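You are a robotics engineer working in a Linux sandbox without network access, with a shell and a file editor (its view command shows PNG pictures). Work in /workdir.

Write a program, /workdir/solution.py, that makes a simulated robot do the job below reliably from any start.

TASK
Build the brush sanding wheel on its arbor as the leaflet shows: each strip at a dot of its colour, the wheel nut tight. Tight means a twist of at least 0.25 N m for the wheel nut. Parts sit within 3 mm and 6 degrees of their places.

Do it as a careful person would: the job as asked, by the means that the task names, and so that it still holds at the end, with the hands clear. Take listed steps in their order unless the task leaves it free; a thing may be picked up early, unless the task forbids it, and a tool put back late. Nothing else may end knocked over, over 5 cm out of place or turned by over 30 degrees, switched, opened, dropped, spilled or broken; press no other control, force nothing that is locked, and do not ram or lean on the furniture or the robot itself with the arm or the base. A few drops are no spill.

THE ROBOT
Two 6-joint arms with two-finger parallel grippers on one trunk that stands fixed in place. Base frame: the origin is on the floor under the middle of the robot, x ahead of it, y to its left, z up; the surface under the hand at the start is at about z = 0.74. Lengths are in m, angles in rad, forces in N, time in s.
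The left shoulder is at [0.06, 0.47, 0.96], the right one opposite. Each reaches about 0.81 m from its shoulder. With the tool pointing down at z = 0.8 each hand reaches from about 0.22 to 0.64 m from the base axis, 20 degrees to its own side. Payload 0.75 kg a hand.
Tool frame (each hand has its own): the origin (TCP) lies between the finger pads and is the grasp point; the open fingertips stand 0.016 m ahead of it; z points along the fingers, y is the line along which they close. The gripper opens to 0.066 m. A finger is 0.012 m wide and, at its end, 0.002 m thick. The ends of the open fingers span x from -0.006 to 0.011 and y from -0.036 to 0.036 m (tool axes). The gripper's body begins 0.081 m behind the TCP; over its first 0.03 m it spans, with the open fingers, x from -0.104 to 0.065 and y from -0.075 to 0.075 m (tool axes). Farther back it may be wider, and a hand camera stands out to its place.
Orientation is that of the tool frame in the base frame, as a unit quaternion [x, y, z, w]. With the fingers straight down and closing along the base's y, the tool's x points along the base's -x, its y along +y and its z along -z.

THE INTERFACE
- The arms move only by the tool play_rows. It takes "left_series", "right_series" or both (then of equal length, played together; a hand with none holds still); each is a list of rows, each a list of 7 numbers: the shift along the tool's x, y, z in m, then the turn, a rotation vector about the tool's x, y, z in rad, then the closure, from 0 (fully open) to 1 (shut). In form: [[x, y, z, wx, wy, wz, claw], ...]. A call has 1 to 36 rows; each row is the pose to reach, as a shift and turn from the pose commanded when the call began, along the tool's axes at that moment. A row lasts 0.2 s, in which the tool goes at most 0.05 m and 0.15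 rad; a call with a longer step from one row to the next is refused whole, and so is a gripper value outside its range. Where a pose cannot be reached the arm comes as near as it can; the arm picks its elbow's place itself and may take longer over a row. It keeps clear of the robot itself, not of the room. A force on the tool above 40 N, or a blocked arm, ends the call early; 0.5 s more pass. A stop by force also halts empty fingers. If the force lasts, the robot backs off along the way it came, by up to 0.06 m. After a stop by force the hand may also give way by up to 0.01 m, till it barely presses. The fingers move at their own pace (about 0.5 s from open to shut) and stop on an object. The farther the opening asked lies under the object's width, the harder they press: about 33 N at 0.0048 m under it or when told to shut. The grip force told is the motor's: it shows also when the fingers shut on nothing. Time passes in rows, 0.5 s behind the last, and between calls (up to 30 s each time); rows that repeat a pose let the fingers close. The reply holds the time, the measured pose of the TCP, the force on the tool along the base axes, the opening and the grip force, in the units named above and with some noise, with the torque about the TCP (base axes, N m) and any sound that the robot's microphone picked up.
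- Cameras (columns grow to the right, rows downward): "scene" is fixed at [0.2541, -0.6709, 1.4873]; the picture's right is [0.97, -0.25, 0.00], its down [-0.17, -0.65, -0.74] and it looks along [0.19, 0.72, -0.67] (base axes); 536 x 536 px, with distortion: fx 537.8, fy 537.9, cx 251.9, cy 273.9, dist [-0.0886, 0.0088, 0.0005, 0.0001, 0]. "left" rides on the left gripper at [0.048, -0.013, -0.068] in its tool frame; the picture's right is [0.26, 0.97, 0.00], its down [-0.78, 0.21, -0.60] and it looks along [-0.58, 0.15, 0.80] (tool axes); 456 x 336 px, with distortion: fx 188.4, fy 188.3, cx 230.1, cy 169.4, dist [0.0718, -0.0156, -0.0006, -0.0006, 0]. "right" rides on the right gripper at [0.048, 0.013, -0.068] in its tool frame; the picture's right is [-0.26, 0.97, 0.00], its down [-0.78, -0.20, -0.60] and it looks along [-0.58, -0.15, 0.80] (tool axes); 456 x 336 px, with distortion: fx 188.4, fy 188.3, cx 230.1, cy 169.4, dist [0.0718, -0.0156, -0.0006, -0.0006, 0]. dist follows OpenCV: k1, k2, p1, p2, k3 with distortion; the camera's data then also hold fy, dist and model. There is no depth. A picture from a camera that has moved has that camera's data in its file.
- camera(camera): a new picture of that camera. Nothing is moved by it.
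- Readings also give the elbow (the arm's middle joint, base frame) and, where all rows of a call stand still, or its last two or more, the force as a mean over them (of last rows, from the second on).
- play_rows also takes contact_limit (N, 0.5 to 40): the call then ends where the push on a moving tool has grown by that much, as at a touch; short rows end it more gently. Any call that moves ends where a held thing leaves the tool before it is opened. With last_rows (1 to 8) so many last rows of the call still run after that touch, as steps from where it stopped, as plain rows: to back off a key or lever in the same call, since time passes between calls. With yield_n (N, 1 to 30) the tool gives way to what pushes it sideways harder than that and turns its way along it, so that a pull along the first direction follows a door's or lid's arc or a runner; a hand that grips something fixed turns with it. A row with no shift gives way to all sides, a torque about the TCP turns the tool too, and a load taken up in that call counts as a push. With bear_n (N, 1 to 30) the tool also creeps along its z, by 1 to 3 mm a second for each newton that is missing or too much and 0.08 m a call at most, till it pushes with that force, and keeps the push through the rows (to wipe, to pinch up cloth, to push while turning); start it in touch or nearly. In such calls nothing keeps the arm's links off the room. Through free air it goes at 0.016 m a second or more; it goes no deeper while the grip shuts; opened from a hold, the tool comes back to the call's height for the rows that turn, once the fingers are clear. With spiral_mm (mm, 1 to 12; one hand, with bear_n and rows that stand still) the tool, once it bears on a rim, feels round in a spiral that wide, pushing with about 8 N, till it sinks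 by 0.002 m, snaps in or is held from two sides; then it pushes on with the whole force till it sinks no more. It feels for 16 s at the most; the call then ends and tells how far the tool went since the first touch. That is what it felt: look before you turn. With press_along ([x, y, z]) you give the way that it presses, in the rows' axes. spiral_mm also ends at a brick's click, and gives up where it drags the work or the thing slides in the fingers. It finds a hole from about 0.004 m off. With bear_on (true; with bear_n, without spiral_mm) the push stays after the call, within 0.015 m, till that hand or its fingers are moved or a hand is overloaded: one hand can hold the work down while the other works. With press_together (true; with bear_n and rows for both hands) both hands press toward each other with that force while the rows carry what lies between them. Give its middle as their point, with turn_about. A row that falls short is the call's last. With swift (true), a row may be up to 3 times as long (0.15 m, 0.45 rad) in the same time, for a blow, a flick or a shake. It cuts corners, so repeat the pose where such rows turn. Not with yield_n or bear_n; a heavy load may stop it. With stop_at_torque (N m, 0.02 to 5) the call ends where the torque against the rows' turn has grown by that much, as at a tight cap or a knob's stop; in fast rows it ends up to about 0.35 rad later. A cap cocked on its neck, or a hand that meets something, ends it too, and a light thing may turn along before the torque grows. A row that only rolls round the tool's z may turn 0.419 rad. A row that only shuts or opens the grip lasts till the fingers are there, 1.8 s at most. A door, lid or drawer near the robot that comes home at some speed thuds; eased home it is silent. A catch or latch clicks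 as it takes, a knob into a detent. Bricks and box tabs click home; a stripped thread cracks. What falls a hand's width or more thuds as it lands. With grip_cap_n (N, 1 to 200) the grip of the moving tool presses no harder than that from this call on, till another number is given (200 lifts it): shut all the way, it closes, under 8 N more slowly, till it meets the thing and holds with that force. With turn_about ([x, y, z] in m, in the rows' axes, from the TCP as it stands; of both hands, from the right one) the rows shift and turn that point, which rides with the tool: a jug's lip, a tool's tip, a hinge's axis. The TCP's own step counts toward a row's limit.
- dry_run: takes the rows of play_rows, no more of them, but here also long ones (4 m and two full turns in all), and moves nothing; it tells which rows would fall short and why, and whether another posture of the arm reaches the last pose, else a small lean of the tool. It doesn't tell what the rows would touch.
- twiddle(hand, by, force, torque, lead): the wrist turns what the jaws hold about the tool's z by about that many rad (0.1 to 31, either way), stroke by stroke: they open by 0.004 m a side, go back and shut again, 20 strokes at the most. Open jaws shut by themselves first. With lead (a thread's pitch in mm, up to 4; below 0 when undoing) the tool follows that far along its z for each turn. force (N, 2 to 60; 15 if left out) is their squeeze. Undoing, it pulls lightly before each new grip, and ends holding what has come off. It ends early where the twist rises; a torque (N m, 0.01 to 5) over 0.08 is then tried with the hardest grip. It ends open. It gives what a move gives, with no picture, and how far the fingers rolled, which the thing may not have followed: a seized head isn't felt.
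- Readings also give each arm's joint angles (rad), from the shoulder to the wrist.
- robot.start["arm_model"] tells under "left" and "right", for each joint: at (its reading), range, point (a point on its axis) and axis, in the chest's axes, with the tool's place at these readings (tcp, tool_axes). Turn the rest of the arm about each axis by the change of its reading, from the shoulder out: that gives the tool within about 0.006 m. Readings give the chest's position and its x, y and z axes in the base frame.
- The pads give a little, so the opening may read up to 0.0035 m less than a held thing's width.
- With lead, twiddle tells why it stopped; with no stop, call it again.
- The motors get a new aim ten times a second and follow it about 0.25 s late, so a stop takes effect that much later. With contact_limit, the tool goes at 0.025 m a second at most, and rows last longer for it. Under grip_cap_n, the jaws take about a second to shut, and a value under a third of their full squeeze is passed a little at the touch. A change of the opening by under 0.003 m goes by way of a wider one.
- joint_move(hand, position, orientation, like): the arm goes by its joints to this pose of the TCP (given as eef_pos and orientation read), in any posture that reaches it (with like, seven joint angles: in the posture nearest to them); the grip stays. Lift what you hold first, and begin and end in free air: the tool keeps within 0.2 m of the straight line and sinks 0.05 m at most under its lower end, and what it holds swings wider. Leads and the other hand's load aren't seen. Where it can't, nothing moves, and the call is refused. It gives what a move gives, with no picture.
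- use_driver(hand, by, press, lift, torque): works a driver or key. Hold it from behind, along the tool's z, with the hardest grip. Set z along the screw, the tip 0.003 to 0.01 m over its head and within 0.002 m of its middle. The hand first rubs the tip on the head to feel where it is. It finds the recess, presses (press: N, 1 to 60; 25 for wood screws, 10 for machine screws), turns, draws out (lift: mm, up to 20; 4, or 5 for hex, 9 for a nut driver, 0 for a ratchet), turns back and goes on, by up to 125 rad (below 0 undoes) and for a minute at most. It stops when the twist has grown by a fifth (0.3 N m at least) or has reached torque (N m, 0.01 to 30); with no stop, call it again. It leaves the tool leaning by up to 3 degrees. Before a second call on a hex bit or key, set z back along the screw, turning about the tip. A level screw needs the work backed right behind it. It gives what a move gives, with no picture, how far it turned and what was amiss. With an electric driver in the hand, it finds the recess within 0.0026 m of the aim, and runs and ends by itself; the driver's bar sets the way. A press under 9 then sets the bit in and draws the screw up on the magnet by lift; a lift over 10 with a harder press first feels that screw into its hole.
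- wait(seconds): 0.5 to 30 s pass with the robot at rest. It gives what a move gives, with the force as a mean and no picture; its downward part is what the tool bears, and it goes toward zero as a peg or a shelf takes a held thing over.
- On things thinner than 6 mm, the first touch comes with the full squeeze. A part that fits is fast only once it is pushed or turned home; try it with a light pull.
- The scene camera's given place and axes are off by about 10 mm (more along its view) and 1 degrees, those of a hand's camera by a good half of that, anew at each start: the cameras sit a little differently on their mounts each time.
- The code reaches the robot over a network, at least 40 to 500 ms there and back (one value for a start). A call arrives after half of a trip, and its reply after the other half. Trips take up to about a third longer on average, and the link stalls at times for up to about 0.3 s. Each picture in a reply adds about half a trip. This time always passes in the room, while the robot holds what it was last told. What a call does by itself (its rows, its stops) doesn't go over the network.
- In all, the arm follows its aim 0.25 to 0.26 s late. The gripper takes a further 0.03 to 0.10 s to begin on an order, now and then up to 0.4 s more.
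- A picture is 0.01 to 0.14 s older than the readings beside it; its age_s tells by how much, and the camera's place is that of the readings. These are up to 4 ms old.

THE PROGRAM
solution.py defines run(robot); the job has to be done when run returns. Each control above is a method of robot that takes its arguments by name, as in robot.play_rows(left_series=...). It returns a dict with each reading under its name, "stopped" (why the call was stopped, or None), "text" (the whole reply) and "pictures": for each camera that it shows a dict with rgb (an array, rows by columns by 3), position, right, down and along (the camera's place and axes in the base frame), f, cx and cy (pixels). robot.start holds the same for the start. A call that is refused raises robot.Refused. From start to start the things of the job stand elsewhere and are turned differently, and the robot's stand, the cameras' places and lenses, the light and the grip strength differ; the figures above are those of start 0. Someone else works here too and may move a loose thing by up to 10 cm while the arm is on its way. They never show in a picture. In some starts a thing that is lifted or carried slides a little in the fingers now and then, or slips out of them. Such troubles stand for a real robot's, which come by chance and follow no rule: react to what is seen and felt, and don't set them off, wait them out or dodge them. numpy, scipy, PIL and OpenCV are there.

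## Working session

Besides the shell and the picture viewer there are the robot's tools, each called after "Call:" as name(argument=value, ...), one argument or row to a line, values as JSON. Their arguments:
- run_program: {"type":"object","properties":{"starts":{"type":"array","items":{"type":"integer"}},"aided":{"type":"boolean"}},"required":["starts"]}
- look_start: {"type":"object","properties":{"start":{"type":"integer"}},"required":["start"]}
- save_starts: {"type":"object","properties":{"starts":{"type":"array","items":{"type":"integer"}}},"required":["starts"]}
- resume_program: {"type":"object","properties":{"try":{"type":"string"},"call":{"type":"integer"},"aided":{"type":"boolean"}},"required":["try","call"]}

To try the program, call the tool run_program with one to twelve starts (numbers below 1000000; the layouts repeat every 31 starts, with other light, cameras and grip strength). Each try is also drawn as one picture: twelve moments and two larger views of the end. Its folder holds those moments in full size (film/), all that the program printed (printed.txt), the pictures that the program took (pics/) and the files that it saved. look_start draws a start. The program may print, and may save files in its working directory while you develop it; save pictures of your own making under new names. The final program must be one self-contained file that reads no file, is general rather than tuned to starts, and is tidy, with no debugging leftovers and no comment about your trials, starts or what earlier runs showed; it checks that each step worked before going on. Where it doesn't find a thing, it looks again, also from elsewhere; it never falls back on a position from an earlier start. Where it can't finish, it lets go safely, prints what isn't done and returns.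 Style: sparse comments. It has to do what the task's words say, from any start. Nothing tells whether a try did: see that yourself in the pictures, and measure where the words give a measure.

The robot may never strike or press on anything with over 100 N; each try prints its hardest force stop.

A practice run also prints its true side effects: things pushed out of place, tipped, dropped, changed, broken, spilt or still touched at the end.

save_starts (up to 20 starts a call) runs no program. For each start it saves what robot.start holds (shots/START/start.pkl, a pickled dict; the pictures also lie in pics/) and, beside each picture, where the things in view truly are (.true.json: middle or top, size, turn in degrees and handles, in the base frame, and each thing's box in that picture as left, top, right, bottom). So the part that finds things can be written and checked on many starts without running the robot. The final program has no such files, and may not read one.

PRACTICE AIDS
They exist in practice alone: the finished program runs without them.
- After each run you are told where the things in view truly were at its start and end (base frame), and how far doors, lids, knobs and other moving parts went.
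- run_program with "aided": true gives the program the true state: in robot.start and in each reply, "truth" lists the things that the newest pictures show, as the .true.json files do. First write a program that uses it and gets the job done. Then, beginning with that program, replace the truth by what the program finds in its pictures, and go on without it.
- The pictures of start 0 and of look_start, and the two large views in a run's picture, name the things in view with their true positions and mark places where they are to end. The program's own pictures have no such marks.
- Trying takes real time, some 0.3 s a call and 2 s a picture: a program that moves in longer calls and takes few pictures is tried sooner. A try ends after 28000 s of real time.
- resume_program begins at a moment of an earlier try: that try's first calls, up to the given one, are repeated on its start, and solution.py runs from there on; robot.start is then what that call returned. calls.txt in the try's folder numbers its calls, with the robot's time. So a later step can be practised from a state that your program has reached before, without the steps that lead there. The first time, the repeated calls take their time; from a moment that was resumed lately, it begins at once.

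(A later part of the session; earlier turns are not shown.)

```bash
cd /workdir && cat src/e_find.py src/f_cell.py
```

```text
# ---------------------------------------------------------------- finding things

def ground_map(view, z, centre, half, cell):
    """The picture laid on the plane at height z: colours, which cells are seen, and the cells' places."""
    xs = centre[0] + np.arange(-half[0], half[0], cell)
    ys = centre[1] + np.arange(-half[1], half[1], cell)
    P = np.stack([*np.meshgrid(xs, ys, indexing="ij"), np.full((len(xs), len(ys)), z)], -1)
    C = apply(inv(view.T), P)
    uv = view.project(C)
    seen = (C[..., 2] > 0.02) & (view.sample(view.free(), uv) > 0.99)
    seen &= (view.T[2, 3] - z) > 0.35 * np.linalg.norm(C, axis=-1)
    return view.sample(view.soft, uv), seen, P


def peaks(score, count, spread, floor):
    top = (score >= cv2.dilate(score, np.ones((spread, spread), np.uint8))) & (score > floor)
    index = np.argwhere(top)
    return [tuple(i) for i in index[np.argsort(-score[top])][:count]]


def outline_places(view, loops, z, centre, half, cell, yaws=(0.0,), count=5):
    """Likely places (score, x, y, yaw) of a level outline at height z, given as closed loops in mm."""
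    rgb, seen, P = ground_map(view, z, centre, half, cell)
    grey = cv2.GaussianBlur(np.log(rgb.mean(2) + 30), (0, 0), 0.8)
    g = cv2.Scharr(grey, -1, 0, 1, scale=1 / 32) + 1j * cv2.Scharr(grey, -1, 1, 0, scale=1 / 32)
    field = g ** 2 / np.maximum(np.abs(g), 0.04) / (np.abs(g) + 1e-6) * cv2.erode(seen.astype(np.uint8), np.ones((5, 5)))
    n = int(np.linalg.norm(np.concatenate(loops), axis=1).max() * MM / cell) + 3
    found = []
    for yaw in yaws:
        kernel, total = np.zeros((2 * n + 1, 2 * n + 1), complex), 0
        for loop in loops:
            points = (loop @ [1, 1j]) * np.exp(1j * yaw) * MM / cell
            for a, b in zip(points, np.roll(points, -1)):
                steps = int(2 * abs(b - a)) + 1
                p = a + (b - a) * (np.arange(steps) + 0.5) / steps
                np.add.at(kernel, (np.rint(p.real).astype(int) + n, np.rint(p.imag).astype(int) + n),
                          -(b - a) ** 2 / abs(b - a) / steps)
                total += abs(b - a)
        score = sum(cv2.filter2D(part(field).astype(np.float32), -1, part(kernel / total).astype(np.float32),
                                 borderType=cv2.BORDER_CONSTANT) for part in (np.real, np.imag))
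        found += [(score[i], *P[i][:2], yaw) for i in peaks(score, count, max(3, n // 2), 0.2)]
    return sorted(found, reverse=True)[:count]


def refine(view, shape, guess, sigma, radius=0.0, depths=(1.0,)):
    """Fits a shape near a guess (base frame), first sliding it by up to radius (m); the fit is in the camera frame."""
    prior = inv(view.T) @ guess
    reach = radius * view.f[0] / max(np.linalg.norm(prior[:3, 3]), 0.05)
    fits = []
    for depth in depths:
        T = pose(prior[:3, :3], prior[:3, 3] * depth)
        if radius:
            T = slide(view, shape, T, reach, max(1.0, reach / 14))[1]
        fits.append(fit_edges(view, shape, T, prior, sigma, (5, 4, 3, 2, 1.5, 1.5)))
    return max(fits, key=lambda fit: fit.score)


def adjoint(T):
    x, y, z = T[:3, 3]
    A = np.zeros((6, 6))
    A[:3, :3] = A[3:, 3:] = T[:3, :3]
    A[:3, 3:] = np.array([[0, -z, y], [z, 0, -x], [-y, x, 0]]) @ T[:3, :3]
    return A


def calibrate(arms, sightings, plate):
    """Joint offsets of both arms and the plate's pose, from (arm, joint readings, fit of the plate) triples."""
    whiten = []
    for arm, _, fit in sightings:
        A = adjoint(inv(fit.T) @ arm.mount @ shift(z=-0.03))
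        cover = 9 * np.linalg.inv(fit.info + np.eye(6)) + A @ np.diag([0.0008 ** 2] * 3 + [0.006 ** 2] * 3) @ A.T
        whiten.append(np.linalg.cholesky(np.linalg.inv(cover)).T)

    def residuals(x):
        offsets, T = dict(zip(arms, x[:12].reshape(2, 6))), pose(rot_z(x[15]), x[12:15])
        misses = [W @ to_vec(inv(fit.T) @ arm.mount @ inv(arm.forward(q + offsets[arm])) @ T)
                  for (arm, q, fit), W in zip(sightings, whiten)]
        return np.r_[np.ravel(misses), x[:12] / np.tile([0.02, 0.025, 0.035, 0.05, 0.05, 0.06], 2), (x[14] - TABLE) / 0.002]

    x = np.r_[arms[0].offsets, arms[1].offsets, plate[:3, 3], yaw_of(plate)]
    for loss in ("soft_l1", "cauchy"):
        x = least_squares(residuals, x, loss=loss, f_scale=2.0, x_scale=0.01).x
    arms[0].offsets, arms[1].offsets = x[:6], x[6:12]
    misses = np.linalg.norm(residuals(x)[:-13].reshape(-1, 6), axis=1)
    return pose(rot_z(x[15]), x[12:15]), misses


def paint(view, kind, T):
    """The share of the kind's coloured spots that look right with the thing at T (camera frame); None if few are seen."""
    eye, hits = inv(T)[:3, 3], []
    for points, normal, test in kind.spots:
        P = points * MM
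        P = P[(unit(eye - P) @ normal > 0.12) & view.sees(apply(T, P))]
        P = P[~hidden(P + 0.5 * MM * normal, eye, kind.shape.solids)]
        hits += list(test(view.sample(view.soft, view.project(apply(T, P))) / view.white))
    return np.mean(hits) if len(hits) >= 4 else None


def rest_sigma(kind, across, yaw):
    """How far a thing that rests on something level may differ from a guess."""
    return [across, across, 1.5 * MM, 0.015, 0.015, 0.002 if kind.round else yaw]


def sight(view, kind, guess, sigma, radius=0.0, depths=(1.0,)):
    """A fit of the kind near a guess, whose score also counts colour and how much of the thing is in view."""
    fit = refine(view, kind.shape, guess, sigma, radius, depths)
    colour = paint(view, kind, fit.T)
    fit.score *= (0.8 if colour is None else min(1.0, 0.15 + 1.2 * colour)) * min(1.0, fit.count / (0.3 * len(kind.shape.rows)))
    fit.world = view.T @ fit.T
    return fit


def dot_places(view, z, centre, half, cell=1.5 * MM):
    """Likely places (score, x, y, yaw) of the hub's ring of alternating dots."""
    rgb, seen, P = ground_map(view, z, centre, half, cell)
    rgb = rgb / view.white
    blueness = ((rgb[..., 2] - rgb[..., 0]) / (rgb.sum(2) + 0.3) * seen).astype(np.float32)
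    s = np.arange(-14, 15) * cell
    w = s[:, None] + 1j * s
    ring = np.exp(-((np.abs(w) - DOT_RADIUS) / 0.0025) ** 2)
    kernel = ring / ring.sum() * np.exp(6j * np.angle(w))
    answer = sum(k * cv2.filter2D(blueness, -1, part(kernel).astype(np.float32)) for k, part in ((1, np.real), (1j, np.imag)))
    score = np.abs(answer).astype(np.float32)
    return [(score[i], *P[i][:2], np.angle(answer[i]) / 6) for i in peaks(score, 2, 21, 0.02)]


def find_round(views, kind, floor=TABLE):
    """Poses of upright things of a round kind, the surest first."""
    found = []
    for view in views:
        z = floor + kind.block.top - MM
        centre = view.on_plane(view.c - [0, 40], z)
        centre = view.T[:3, 3] + (centre - view.T[:3, 3]) * min(1.0, 0.3 / np.linalg.norm(centre - view.T[:3, 3]))
        if kind is HUB:
            places = dot_places(view, z, centre, (0.3, 0.3))
        else:
            yaws = (0.0,) if kind.round else np.arange(0, 72, 12) * DEG
            places = outline_places(view, kind.outline, z, centre, (0.3, 0.3), 0.002, yaws, 4)
        for _, x, y, yaw in places:
            fit = sight(view, kind, shift(x, y, floor) @ turn(yaw), rest_sigma(kind, 0.005, 0.1), 0.003)
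            if fit.score > 0.45:
                found.append((fit.score * min(1.0, 0.3 / np.linalg.norm(fit.T[:3, 3])), view, fit.world))
    clusters = []
    for score, view, T in sorted(found, key=lambda f: -f[0]):
        near = [c for c in clusters if np.linalg.norm(c[1][:3, 3] - T[:3, 3]) < 0.015]
        if near:
            near[0][0].setdefault(view, score)
        else:
            clusters.append(({view: score}, T))
    return sorted(((sum(scores.values()), upright(T)) for scores, T in clusters), key=lambda c: -c[0])


def combine(views, kind, T, across, yaw):
    """The level pose of a thing near T on which the views agree, and its best score."""
    fits = [sight(view, kind, T, rest_sigma(kind, across, yaw), across) for view in views]
    weights = np.array([fit.score ** 3 * fit.count / np.linalg.norm(fit.T[:3, 3]) ** 2 for fit in fits]) + 1e-9
    move = np.average([to_vec(inv(T) @ fit.world) for fit in fits], axis=0, weights=weights)
    return T @ shift(*move[:2]) @ turn(move[5]), max(fit.score for fit in fits)


def find_racks(views):
    """Poses of the racks, each turned so that its strips' beads lie toward +y, with the kind of strips in it."""
    centre, half, cell = (0.52, 0.03), (0.36, 0.62), 0.004
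    votes = total = 0
    for view in views:
        rgb, seen, P = ground_map(view, TABLE + 0.015, centre, half, cell)
        weight = seen / np.linalg.norm(P - view.T[:3, 3], axis=-1) ** 2
        votes = votes + weight * is_wood(rgb / view.white)
        total = total + weight * ~(is_red(rgb / view.white) | is_blue(rgb / view.white))
    wood = (votes / np.maximum(total, 1e-6) - 0.4 * (total > 0)).astype(np.float32)
    s = np.arange(-40, 41) * cell
    found = []
    for yaw in np.arange(-90, 90, 3) * DEG:
        w = (s[:, None] + 1j * s) * np.exp(-1j * yaw)
        inside = (np.abs(w.real) < 0.128) & (np.abs(w.imag) < 0.041)
        score = cv2.filter2D(wood, -1, (inside / inside.sum()).astype(np.float32), borderType=cv2.BORDER_CONSTANT)
        found += [(score[i], *P[i][:2], yaw) for i in peaks(score, 3, 31, 0.2)]
    racks = []
    for _, x, y, yaw in sorted(found, reverse=True):
        if all(np.hypot(x - T[0, 3], y - T[1, 3]) > 0.15 for T, _ in racks):
            T = shift(x, y, TABLE) @ turn(yaw)
            near = [view for view in views if np.linalg.norm(view.T[:3, 3] - T[:3, 3]) < 0.42]
            for across in (0.012, 0.004):
                T = combine(near or views, RACK, T, across, 0.05)[0]
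            options = [(T @ R, kind) for R in RACK.turns for kind in (COARSE, FINE)]
            racks.append(max(options, key=lambda o: sum(painted(near, o[1], o[0] @ pocket) for pocket in POCKETS)))
    return racks


def painted(views, kind, T):
    shares = [paint(view, kind, inv(view.T) @ T) for view in views]
    return np.mean([s for s in shares if s is not None] or [0.0])


def find_leaflet(views, plate):
    """The leaflet's pose: its foot is a long line behind the plate, along which its outline is slid."""
    foot, lines = [np.array([[0, -220.0], [0, 220]])], []
    for view in views:
        lines += outline_places(view, foot, TABLE, plate[:2, 3] + [0.17, 0], (0.12, 0.45), 0.004, np.arange(-21, 22, 1.5) * DEG, 2)
    options = []
    for _, x, y, yaw in sorted((line for line in lines if line[1] > plate[0, 3] + 0.07), reverse=True)[:8]:
        T = shift(x, y, TABLE) @ turn(yaw) @ shift(y=plate[1, 3] - y)
        steps, score = np.arange(-0.15, 0.15, 0.003), 0
        for view in views:
            k, _, normal, dark = LEAFLET.visible(view, inv(view.T) @ T)
            uv = view.pixel(apply(T, LEAFLET.rows[k, None, :3] + steps[:, None] * [0, 1, 0]))
            if len(k):
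                clear = [contrast(view, uv + d * normal[:, None], normal, dark)[1] for d in (-3, -1.5, 0, 1.5, 3)]
                score = score + np.minimum(np.max(clear, 0) / 0.05, 1).sum(0)
        options.append((np.max(score), T @ shift(y=steps[np.argmax(score)])))
    return max(options, key=lambda option: option[0])[1] if options else None
# ---------------------------------------------------------------- moving among things

def room(points, margins, poses, blocks):
    """For each pose, the least distance of the points from the table and the blocks."""
    P = np.einsum("nij,kj->nki", poses[:, :3, :3], points) + poses[:, None, :3, 3]
    least = P[..., 2] - TABLE
    for block in blocks:
        near = block.distance(poses[:, :3, 3]) < 0.22
        if near.any():
            least[near] = np.minimum(least[near], block.distance(P[near]))
    return (least - margins).min(1)


def joint_path(waypoints):
    path = []
    for a, b in zip(waypoints, waypoints[1:]):
        n = int(np.linalg.norm((b - a) / [0.075, 0.075, 0.11, 0.13, 0.13, 0.14])) + 1
        if np.abs(b - a).max() > 1e-6:
            path += [a + (b - a) * k / n for k in range(1, n + 1)]
    return path


class Cell:
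    """Both arms and what stands on the table."""

    def __init__(self, robot):
        self.robot = robot
        self.arms = [Arm(robot, "left"), Arm(robot, "right")]
        self.stand = Block(shift(), 0.91, half=(0.165, 1))
        self.leaflet = Block(shift(0.92, 0, TABLE), 0.29, half=(0.28, 1))
        self.unknown = [Block(shift(z=TABLE), 0.14, half=(2, 2))]
        self.plate, self.arbor, self.things = None, [], []
        self.working = None

    def blocks(self, *ignored):
        return ([self.stand, self.leaflet] + [block for block in self.unknown if block not in ignored] + self.arbor +
                [thing.block() for thing in self.things if thing not in ignored and thing.T is not None])

    @staticmethod
    def rest_angles(arm):
        return arm.inverse(pose(leaning(np.pi, 0), (0.3, -0.52 * arm.sign, 1.0)))

    def begin(self):
        for arm in self.arms[::-1]:
            arm.jump(self.rest_angles(arm))

    def park(self):
        if self.working:
            self.travel(self.working, self.working.forward(self.rest_angles(self.working)))
            self.working = None

    def travel(self, arm, T, opening=None):
        """Takes the hand to T by its joints, over whatever is in the way."""
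        if self.working is not arm:
            self.park()
            self.working = arm
        points, margins = hand_points(max(arm.width, opening or 0))
        if arm.load:
            carried = apply(arm.load.held, arm.load.kind.points)
            points, margins = np.r_[points, carried], np.r_[margins, np.zeros(len(carried))]
        a, b, blocks, best = arm.q, arm.inverse(T), self.blocks(arm.load), None
        for first, second in sorted(itertools.product((0, 0.06, 0.14, 0.25, 0.4), repeat=2), key=sum):
            path = joint_path([a, a - [0, first, 0, 0, 0, 0], b - [0, second, 0, 0, 0, 0], b]) or [b]
            poses = np.array([arm.forward(q) for q in [a] + [q for p, r in zip([a] + path, path) for q in ((p + r) / 2, r)]])
            free = room(points, margins, poses, blocks)
            ends = [free[k] + 0.25 * np.linalg.norm(poses[:, :3, 3] - poses[k, :3, 3], axis=1) for k in (0, -1)]
            lack = (np.minimum(np.minimum(*ends) - 2 * MM, 0.025) - free).max()
            if best is None or lack < best[0] - 2 * MM:
                best = lack, path
            if lack <= 0:
                break
        arm.follow(best[1], opening)

    def viewpoint(self, target, distance, arms=None, bearing=None, slant=0.2):
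        """An arm and a pose from which its camera sees the target, as nearly as can be from the bearing and slant."""
        options = []
        for arm in arms or self.arms:
            home = bearing_of(arm.shoulder - target)
            grid = list(itertools.product(home + np.arange(-80, 81, 16) * DEG, np.arange(-0.5, 1.15, 0.1)))
            poses = np.array([arm.aim(target, toward, lean, distance) for toward, lean in grid])
            towards, leans = np.array(grid).T
            free = room(*hand_points(OPEN), poses, self.blocks())
            cost = 2 * np.abs(leans + 0.28 - slant) + 0.5 * np.abs(wrap(towards - (home if bearing is None else bearing)))
            cost += 0.3 * (arm is not self.working) + 1000 * np.maximum(0.03 - free, 0) + 1000 * (arm.slack(poses) < 0.04)
            options.append((cost.min(), arm.side, arm, poses[cost.argmin()]))
        cost, _, arm, T = min(options)
        return (arm, T) if cost < 12 else (None, None)

    def look_at(self, target, distance, arms=None, bearing=None, slant=0.2):
        for more in (0, 0.04, 0.08, 0.14, 0.2):
            arm, T = self.viewpoint(np.asarray(target, float), distance + more, arms, bearing, slant)
            if arm:
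                self.travel(arm, T, None if arm.load else OPEN)
                return arm.look()
        raise Failed("no way to look at a place")

    def overview(self, distance=0.3, slant=0.2):
        spots = (0.33, 0.42), (0.52, 0.42), (0.68, 0.36), (0.6, 0.2), (0.52, 0.04), (0.42, 0.22), (0.33, 0.06)
        return [self.look_at((x, 0.03 - y * arm.sign, TABLE), distance, [arm], np.pi, slant)
                for arm in self.arms for x, y in spots]

    def survey(self):
        """Looks over the table, finds the arbor's plate, and calibrates both arms on it."""
        views = self.overview()
        for arm in self.arms:
            arm.fit_mount([view for view in views if view.arm is arm])
        loose, outline = [0.03] * 3 + [0.08] * 3, [rounded_square(60, 12.5)]
        found = []
        for view in views:
            for _, x, y, yaw in outline_places(view, outline, TABLE + PLATE_RIM, (0.5, 0.03), (0.3, 0.4), 0.004, np.arange(-40, 45, 10) * DEG, 2):
                fit = refine(view, PLATE, shift(x, y, TABLE) @ turn(yaw), loose, 0.008, (0.96, 1, 1.04))
                found.append((fit.score * min(fit.count, 250), view.T @ fit.T))
        self.plate = max(found, key=lambda f: f[0])[1]
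        self.plate = shift(*self.plate[:2, 3], TABLE) @ turn(wrap(yaw_of(self.plate), np.pi / 2))
        self.unknown = [Block(shift(z=TABLE), 0.075, half=(2, 2)), Block(self.plate, STUD_TOP + 0.01, 0.03)]
        close = []
        for arm in self.arms[::-1]:
            home = bearing_of(arm.shoulder - self.plate[:3, 3])
            for swing, slant in ((-1.1, 1.0), (-0.5, 0.5), (0.1, 1.0), (0.6, 0.5), (1.1, 1.0)):
                close.append(self.look_at(self.plate[:3, 3] + 0.03 * UP, 0.22, [arm], home + swing, slant))
        for radius, sigma in ((0.03, loose), (0.005, [0.01] * 3 + [0.02] * 3), (0.003, [0.01] * 3 + [0.02] * 3)):
            fits = [(view, refine(view, PLATE, self.plate, sigma, radius, (0.96, 1, 1.04))) for view in close + views]
            self.sightings = [(view.arm, view.q, fit) for view, fit in fits if fit.score > 0.6 and fit.count > 150]
            self.plate, misses = calibrate(self.arms, self.sightings, self.plate)
            for view in close + views:
                view.arm.place(view)
        for arm in self.arms:
            if sum(a is arm and miss < 3 for (a, _, _), miss in zip(self.sightings, misses)) < 3:
                raise Failed(f"the {arm.side} camera does not find the arbor's plate")
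        self.arbor = [Block(self.plate, PLATE_TOP, 0.012, (0.048, 0.048)), Block(self.plate, HEX_TOP, 0.01),
                      Block(self.plate, STUD_TOP, 0.006)]
        self.arbor += [Block(self.plate @ shift(x, y), PLATE_TOP + 0.008, 0.008) for x in (-0.045, 0.045) for y in (-0.045, 0.045)]
        leaflet = find_leaflet(views, self.plate)
        if leaflet is not None:
            self.leaflet = Block(leaflet @ pose(rot_y(0.514)) @ shift(0.1), 0.29, half=(0.103, 0.23), bottom=-0.1)
        return close + views
```

```bash
cd /workdir && cat src/g_handle.py
```

```text
# ---------------------------------------------------------------- finding and handling loose things

STAND_OFF = 0.04
REGRASP_COST = 2.0


class Handler(Cell):
    """Finds loose things, and brings them to where they are wanted, changing the hold on the table if need be."""

    def take_stock(self):
        views = self.survey()
        self.things = [Thing(kind) for kind in (HUB, FLANGE, FLANGE, NUT, COLLAR)]
        for thing in self.things:
            self.spot(views, thing)
        racks = find_racks(views)[:2]
        if len({kind for _, kind in racks}) < 2:
            racks = find_racks(views + self.overview(0.24, 0.6))[:2]
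        if len({kind for _, kind in racks}) < 2:
            raise Failed("the racks of strips are not found")
        for T, kind in racks:
            rack = Thing(RACK, T)
            self.things.append(rack)
            for pocket in POCKETS:
                self.things.append(Thing(kind, T @ pocket))
                self.things[-1].rack = rack
        self.unknown = []

    def loose(self, *kinds):
        return [thing for thing in self.things if thing.kind in kinds and not thing.fitted]

    def spot(self, views, thing):
        """Gives the thing the surest pose in these views that no other thing takes up."""
        others = self.blocks(thing, *self.unknown)
        for score, T in find_round(views, thing.kind):
            if score > 0.5 and min(block.distance(apply(T, thing.kind.middle)) for block in others) > 0.004:
                thing.T = T
                return True
        return False

    def search(self, thing):
        """Looks for a thing round its last place, then all over the table."""
        views = []
        self.unknown = [Block(shift(z=TABLE), 0.075, half=(2, 2))]
        try:
            if thing.last_place is not None:
                place = np.r_[thing.last_place[:2], TABLE]
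                for bearing, slant in ((np.pi, 0.2), (np.pi / 2, 0.6), (-np.pi / 2, 0.6)):
                    views.append(self.look_at(place, 0.25, None, bearing, slant))
            if not (views and self.spot(views, thing)) and not self.spot(views + self.overview(0.26, 0.4), thing):
                raise Failed(f"the {thing.kind.name} is not found")
        finally:
            self.unknown = []

    def hold_costs(self, thing, places, rise, grasps=None, ignored=()):
        """For each place, arm and grasp: the cost of the best turn of the thing, and which turn that is."""
        kind, blocks, grasps = thing.kind, self.blocks(thing, *ignored), grasps or thing.kind.grasps
        turned = (np.array(places)[:, None] @ kind.turns).reshape(-1, 4, 4)
        cost = np.full((len(turned), 2, len(grasps)), np.inf)
        for (a, arm), (g, grasp) in itertools.product(enumerate(self.arms), enumerate(grasps)):
            T = turned @ grasp.T
            slack = np.min([arm.slack(P) for P in (T, T @ shift(z=-STAND_OFF - 0.015), shift(z=rise) @ T)], 0)
            k = np.flatnonzero(slack > 0.04)
            if len(k):
                free = np.min([room(*hand_points(grasp.opening), P, blocks) for P in (T[k], T[k] @ shift(z=-STAND_OFF))], 0)
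                cost[k, a, g] = (grasp.cost + 4 * np.maximum(0.3 - slack[k], 0) + 150 * np.maximum(0.005 - free, 0) +
                                 1500 * np.maximum(-free, 0) + np.where(free < -0.004, np.inf, 0))
        cost = cost.reshape(len(places), len(kind.turns), 2, -1)
        return cost.min(1), cost.argmin(1)

    def stations(self, thing, shunned=()):
        """Free places on the table at which the thing may be stood, and how tight each is."""
        spots = np.array([(x, y, TABLE) for x in np.arange(0.33, 0.5, 0.02) for y in np.arange(-0.3, 0.33, 0.02)])
        free = np.min([block.distance(spots + 0.005 * UP) for block in self.blocks(thing) + list(shunned)], 0)
        chosen = []
        for k in np.argsort(-np.minimum(free, 0.075) + 0.02 * np.abs(spots[:, 1]) + 0.05 * np.abs(spots[:, 0] - 0.37)):
            if len(chosen) < 8 and all(np.linalg.norm(spots[k] - spots[j]) > 0.07 for j in chosen):
                chosen.append(k)
        yaws = np.arange(0, 359 / len(thing.kind.turns), 15) * DEG
        return ([shift(*spots[k]) @ turn(yaw) @ shift(-thing.kind.middle[0]) for k in chosen for yaw in yaws],
                np.repeat(np.where(free[chosen] > 0.04, 40 * np.maximum(0.075 - free[chosen], 0), np.inf), len(yaws)))

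    def route(self, thing, goals, rise):
        """The next move: its cost, arm and grasp, the turn at the pick, where the thing goes, and the goal's number if it is one."""
        pick, pick_turn = self.hold_costs(thing, [thing.T], 0.04)
        put, put_turn = self.hold_costs(thing, goals, rise)
        places = list(goals)
        if not (pick + put).min() < pick.min() + put.min() + REGRASP_COST:
            stations, tight = self.stations(thing)
            at, at_turn = self.hold_costs(thing, stations, 0.04)
            direct = put
            for _ in range(2):
                onward = (at + put.min(0)).min((1, 2)) + REGRASP_COST + tight
                put = np.r_[direct, at + onward[:, None, None]]
            places, put_turn = places + stations, np.r_[put_turn, at_turn]
        n, a, g = np.unravel_index((pick + put).argmin(), put.shape)
        turns = thing.kind.turns
        return ((pick + put)[n, a, g], self.arms[a], thing.kind.grasps[g], turns[pick_turn[0, a, g]],
                places[n] @ turns[put_turn[n, a, g]], n if n < len(goals) else None)

    def make_room(self, thing):
        """Stands a part aside that keeps the hands from this thing."""
        hard = self.hold_costs(thing, [thing.T], 0.04)[0].min()
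        options = [(self.hold_costs(thing, [thing.T], 0.04, ignored=[other])[0].min(), k, other)
                   for k, other in enumerate(self.loose(COLLAR, FLANGE, HUB, NUT, COARSE, FINE))
                   if other is not thing and other.T is not None and gap(other.T, thing.T)[0] < 0.2]
        for cost, _, other in sorted(options):
            if cost < hard - 2 * REGRASP_COST:
                stations, tight = self.stations(other, [Block(upright(thing.T), 0.1, 0.12)])
                places = [place for place, cost in zip(stations, tight) if cost <= tight.min() + 0.5]
                cost, arm, grasp, turned, target, _ = self.route(other, places, 0.04)
                if np.isfinite(cost):
                    self.pick(arm, other, grasp, turned)
                    self.set_down(arm, target, grasp.opening)
                    return True
        return False

    def pick(self, arm, thing, grasp, turned):
        kind, T = thing.kind, thing.T @ turned
        self.travel(arm, T @ grasp.T @ shift(z=-STAND_OFF - 0.012), grasp.opening)
        for _ in range(3):
            ready = T @ grasp.T @ shift(z=-STAND_OFF)
            arm.near(ready, ready @ shift(z=-0.008))
            fit = sight(arm.look(), kind, T, rest_sigma(kind, 0.008, 0.12), 0.012)
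            if fit.score < 0.5:
                thing.lose()
                raise Lost(f"the {kind.name} is not where it was")
            (far, angle), T = gap(T, upright(fit.world)), upright(fit.world)
            thing.T = T
            if far < 0.008 and angle < 0.12:
                break
        goal = T @ grasp.T
        if arm.reach(goal, goal @ shift(z=-0.03), 0, 1) > 1.6 * MM:
            arm.reach(goal, goal @ shift(z=-0.008), 1.6 * MM, 2)
        thing.held = inv(arm.T) @ T
        thing.held[1, 3] = inv(grasp.T)[1, 3]
        if abs(arm.grip(0) - grasp.width) > 0.004:
            self.let_go(arm, grasp.opening)
            thing.lose()
            raise Lost(f"the grip missed the {kind.name}")
        arm.load, arm.pinch, thing.T, thing.rack = thing, arm.width, None, None
        arm.line(shift(z=0.04) @ arm.T, 0.008)

    def let_go(self, arm, opening):
        width = arm.width
        if arm.load:
            arm.release()
        arm.grip(*(min(width + more, opening) for more in (0.004, 0.008)), opening)
        arm.line(arm.T @ shift(z=-STAND_OFF), 0.01)

    def check_hold(self, arm):
        """Measures how the thing sits in the hand; returns the picture."""
        thing, view = arm.load, arm.look()
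        edge_on = arm.pinch < 0.012
        sigma = np.array([0.004] * 3 + [0.05, 0.05, 0.002 if thing.kind.round else 0.05]) * (0.25 if edge_on else 1)
        best = sight(view, thing.kind, view.tool @ thing.held, sigma, 0.002 if edge_on else 0.004)
        to_beat = best.score + 0.12
        for swing in () if edge_on or best.score > 0.65 else (0, -0.12, 0.12, -0.25, 0.25, -0.4, 0.4):
            guess = view.tool @ pose(rot_y(swing), (0, 0, 0.009)) @ shift(z=-0.009) @ thing.held
            fit = sight(view, thing.kind, guess, sigma, 0.008, (0.95, 1, 1.05))
            if fit.score > max(best.score, to_beat):
                best = fit
        if best.score < (0.25 if edge_on else 0.4):
            raise Lost(f"the {thing.kind.name} sits askew in the hand")
        thing.held = inv(view.tool) @ best.world
        return view

    def carry(self, arm, T):
        """Takes the held thing to pose T, coming down on it."""
        goal = T @ inv(arm.load.held)
        if gap(arm.T, goal)[0] > 0.02:
            self.travel(arm, shift(z=0.012) @ goal)
        arm.near(goal, shift(z=0.006) @ goal)

    def set_down(self, arm, T, opening, look=True):
        thing = arm.load
        self.carry(arm, shift(z=0.012) @ T)
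        if look:
            self.check_hold(arm)
        goal = T @ inv(thing.held)
        arm.reach(shift(z=0.003) @ goal, shift(z=0.009) @ goal, 2 * MM, 2)
        arm.press_on(shift(z=0.003) @ goal, shift(z=-0.004) @ goal)
        self.let_go(arm, opening)
        thing.T = shift(z=TABLE - thing.T[2, 3]) @ upright(thing.T)

    def put_aside(self, arm):
        """Stands whatever the hand holds on the table."""
        thing, grasp = arm.load, Grasp(UP, 0, 0, arm.pinch)
        grasp.T = inv(thing.held)
        foot = (arm.T @ thing.held)[:3, 3]
        arm.line(shift(z=np.clip(TABLE + STUD_TOP + 0.01 - foot[2], 0.01, 0.12)) @ arm.T, 0.005)
        stations, tight = self.stations(thing)
        cost, best_turn = (a[:, self.arms.index(arm), 0] for a in self.hold_costs(thing, stations, 0.04, [grasp]))
        n = (cost + tight).argmin()
        if not np.isfinite(cost[n]):
            raise Failed(f"there is no place to put the {thing.kind.name} down")
        self.set_down(arm, stations[n] @ thing.kind.turns[best_turn[n]], grasp.opening, look=False)
        thing.lose()

    def fetch(self, thing, goals, rise):
        """Ends with the thing in a hand that can take it to a goal: the arm, the grasp, and that pose."""
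        for _ in range(6):
            cost, arm, grasp, turned, target, number = self.route(thing, goals, rise)
            if self.hold_costs(thing, [thing.T], 0.04)[0].min() > 5 and self.make_room(thing):
                continue
            if not np.isfinite(cost):
                raise Failed(f"no hold takes the {thing.kind.name} to its place")
            self.pick(arm, thing, grasp, turned)
            if number is not None:
                return arm, grasp, target
            self.set_down(arm, target, grasp.opening)
        raise Failed(f"the {thing.kind.name} does not get into a fit hold")
```

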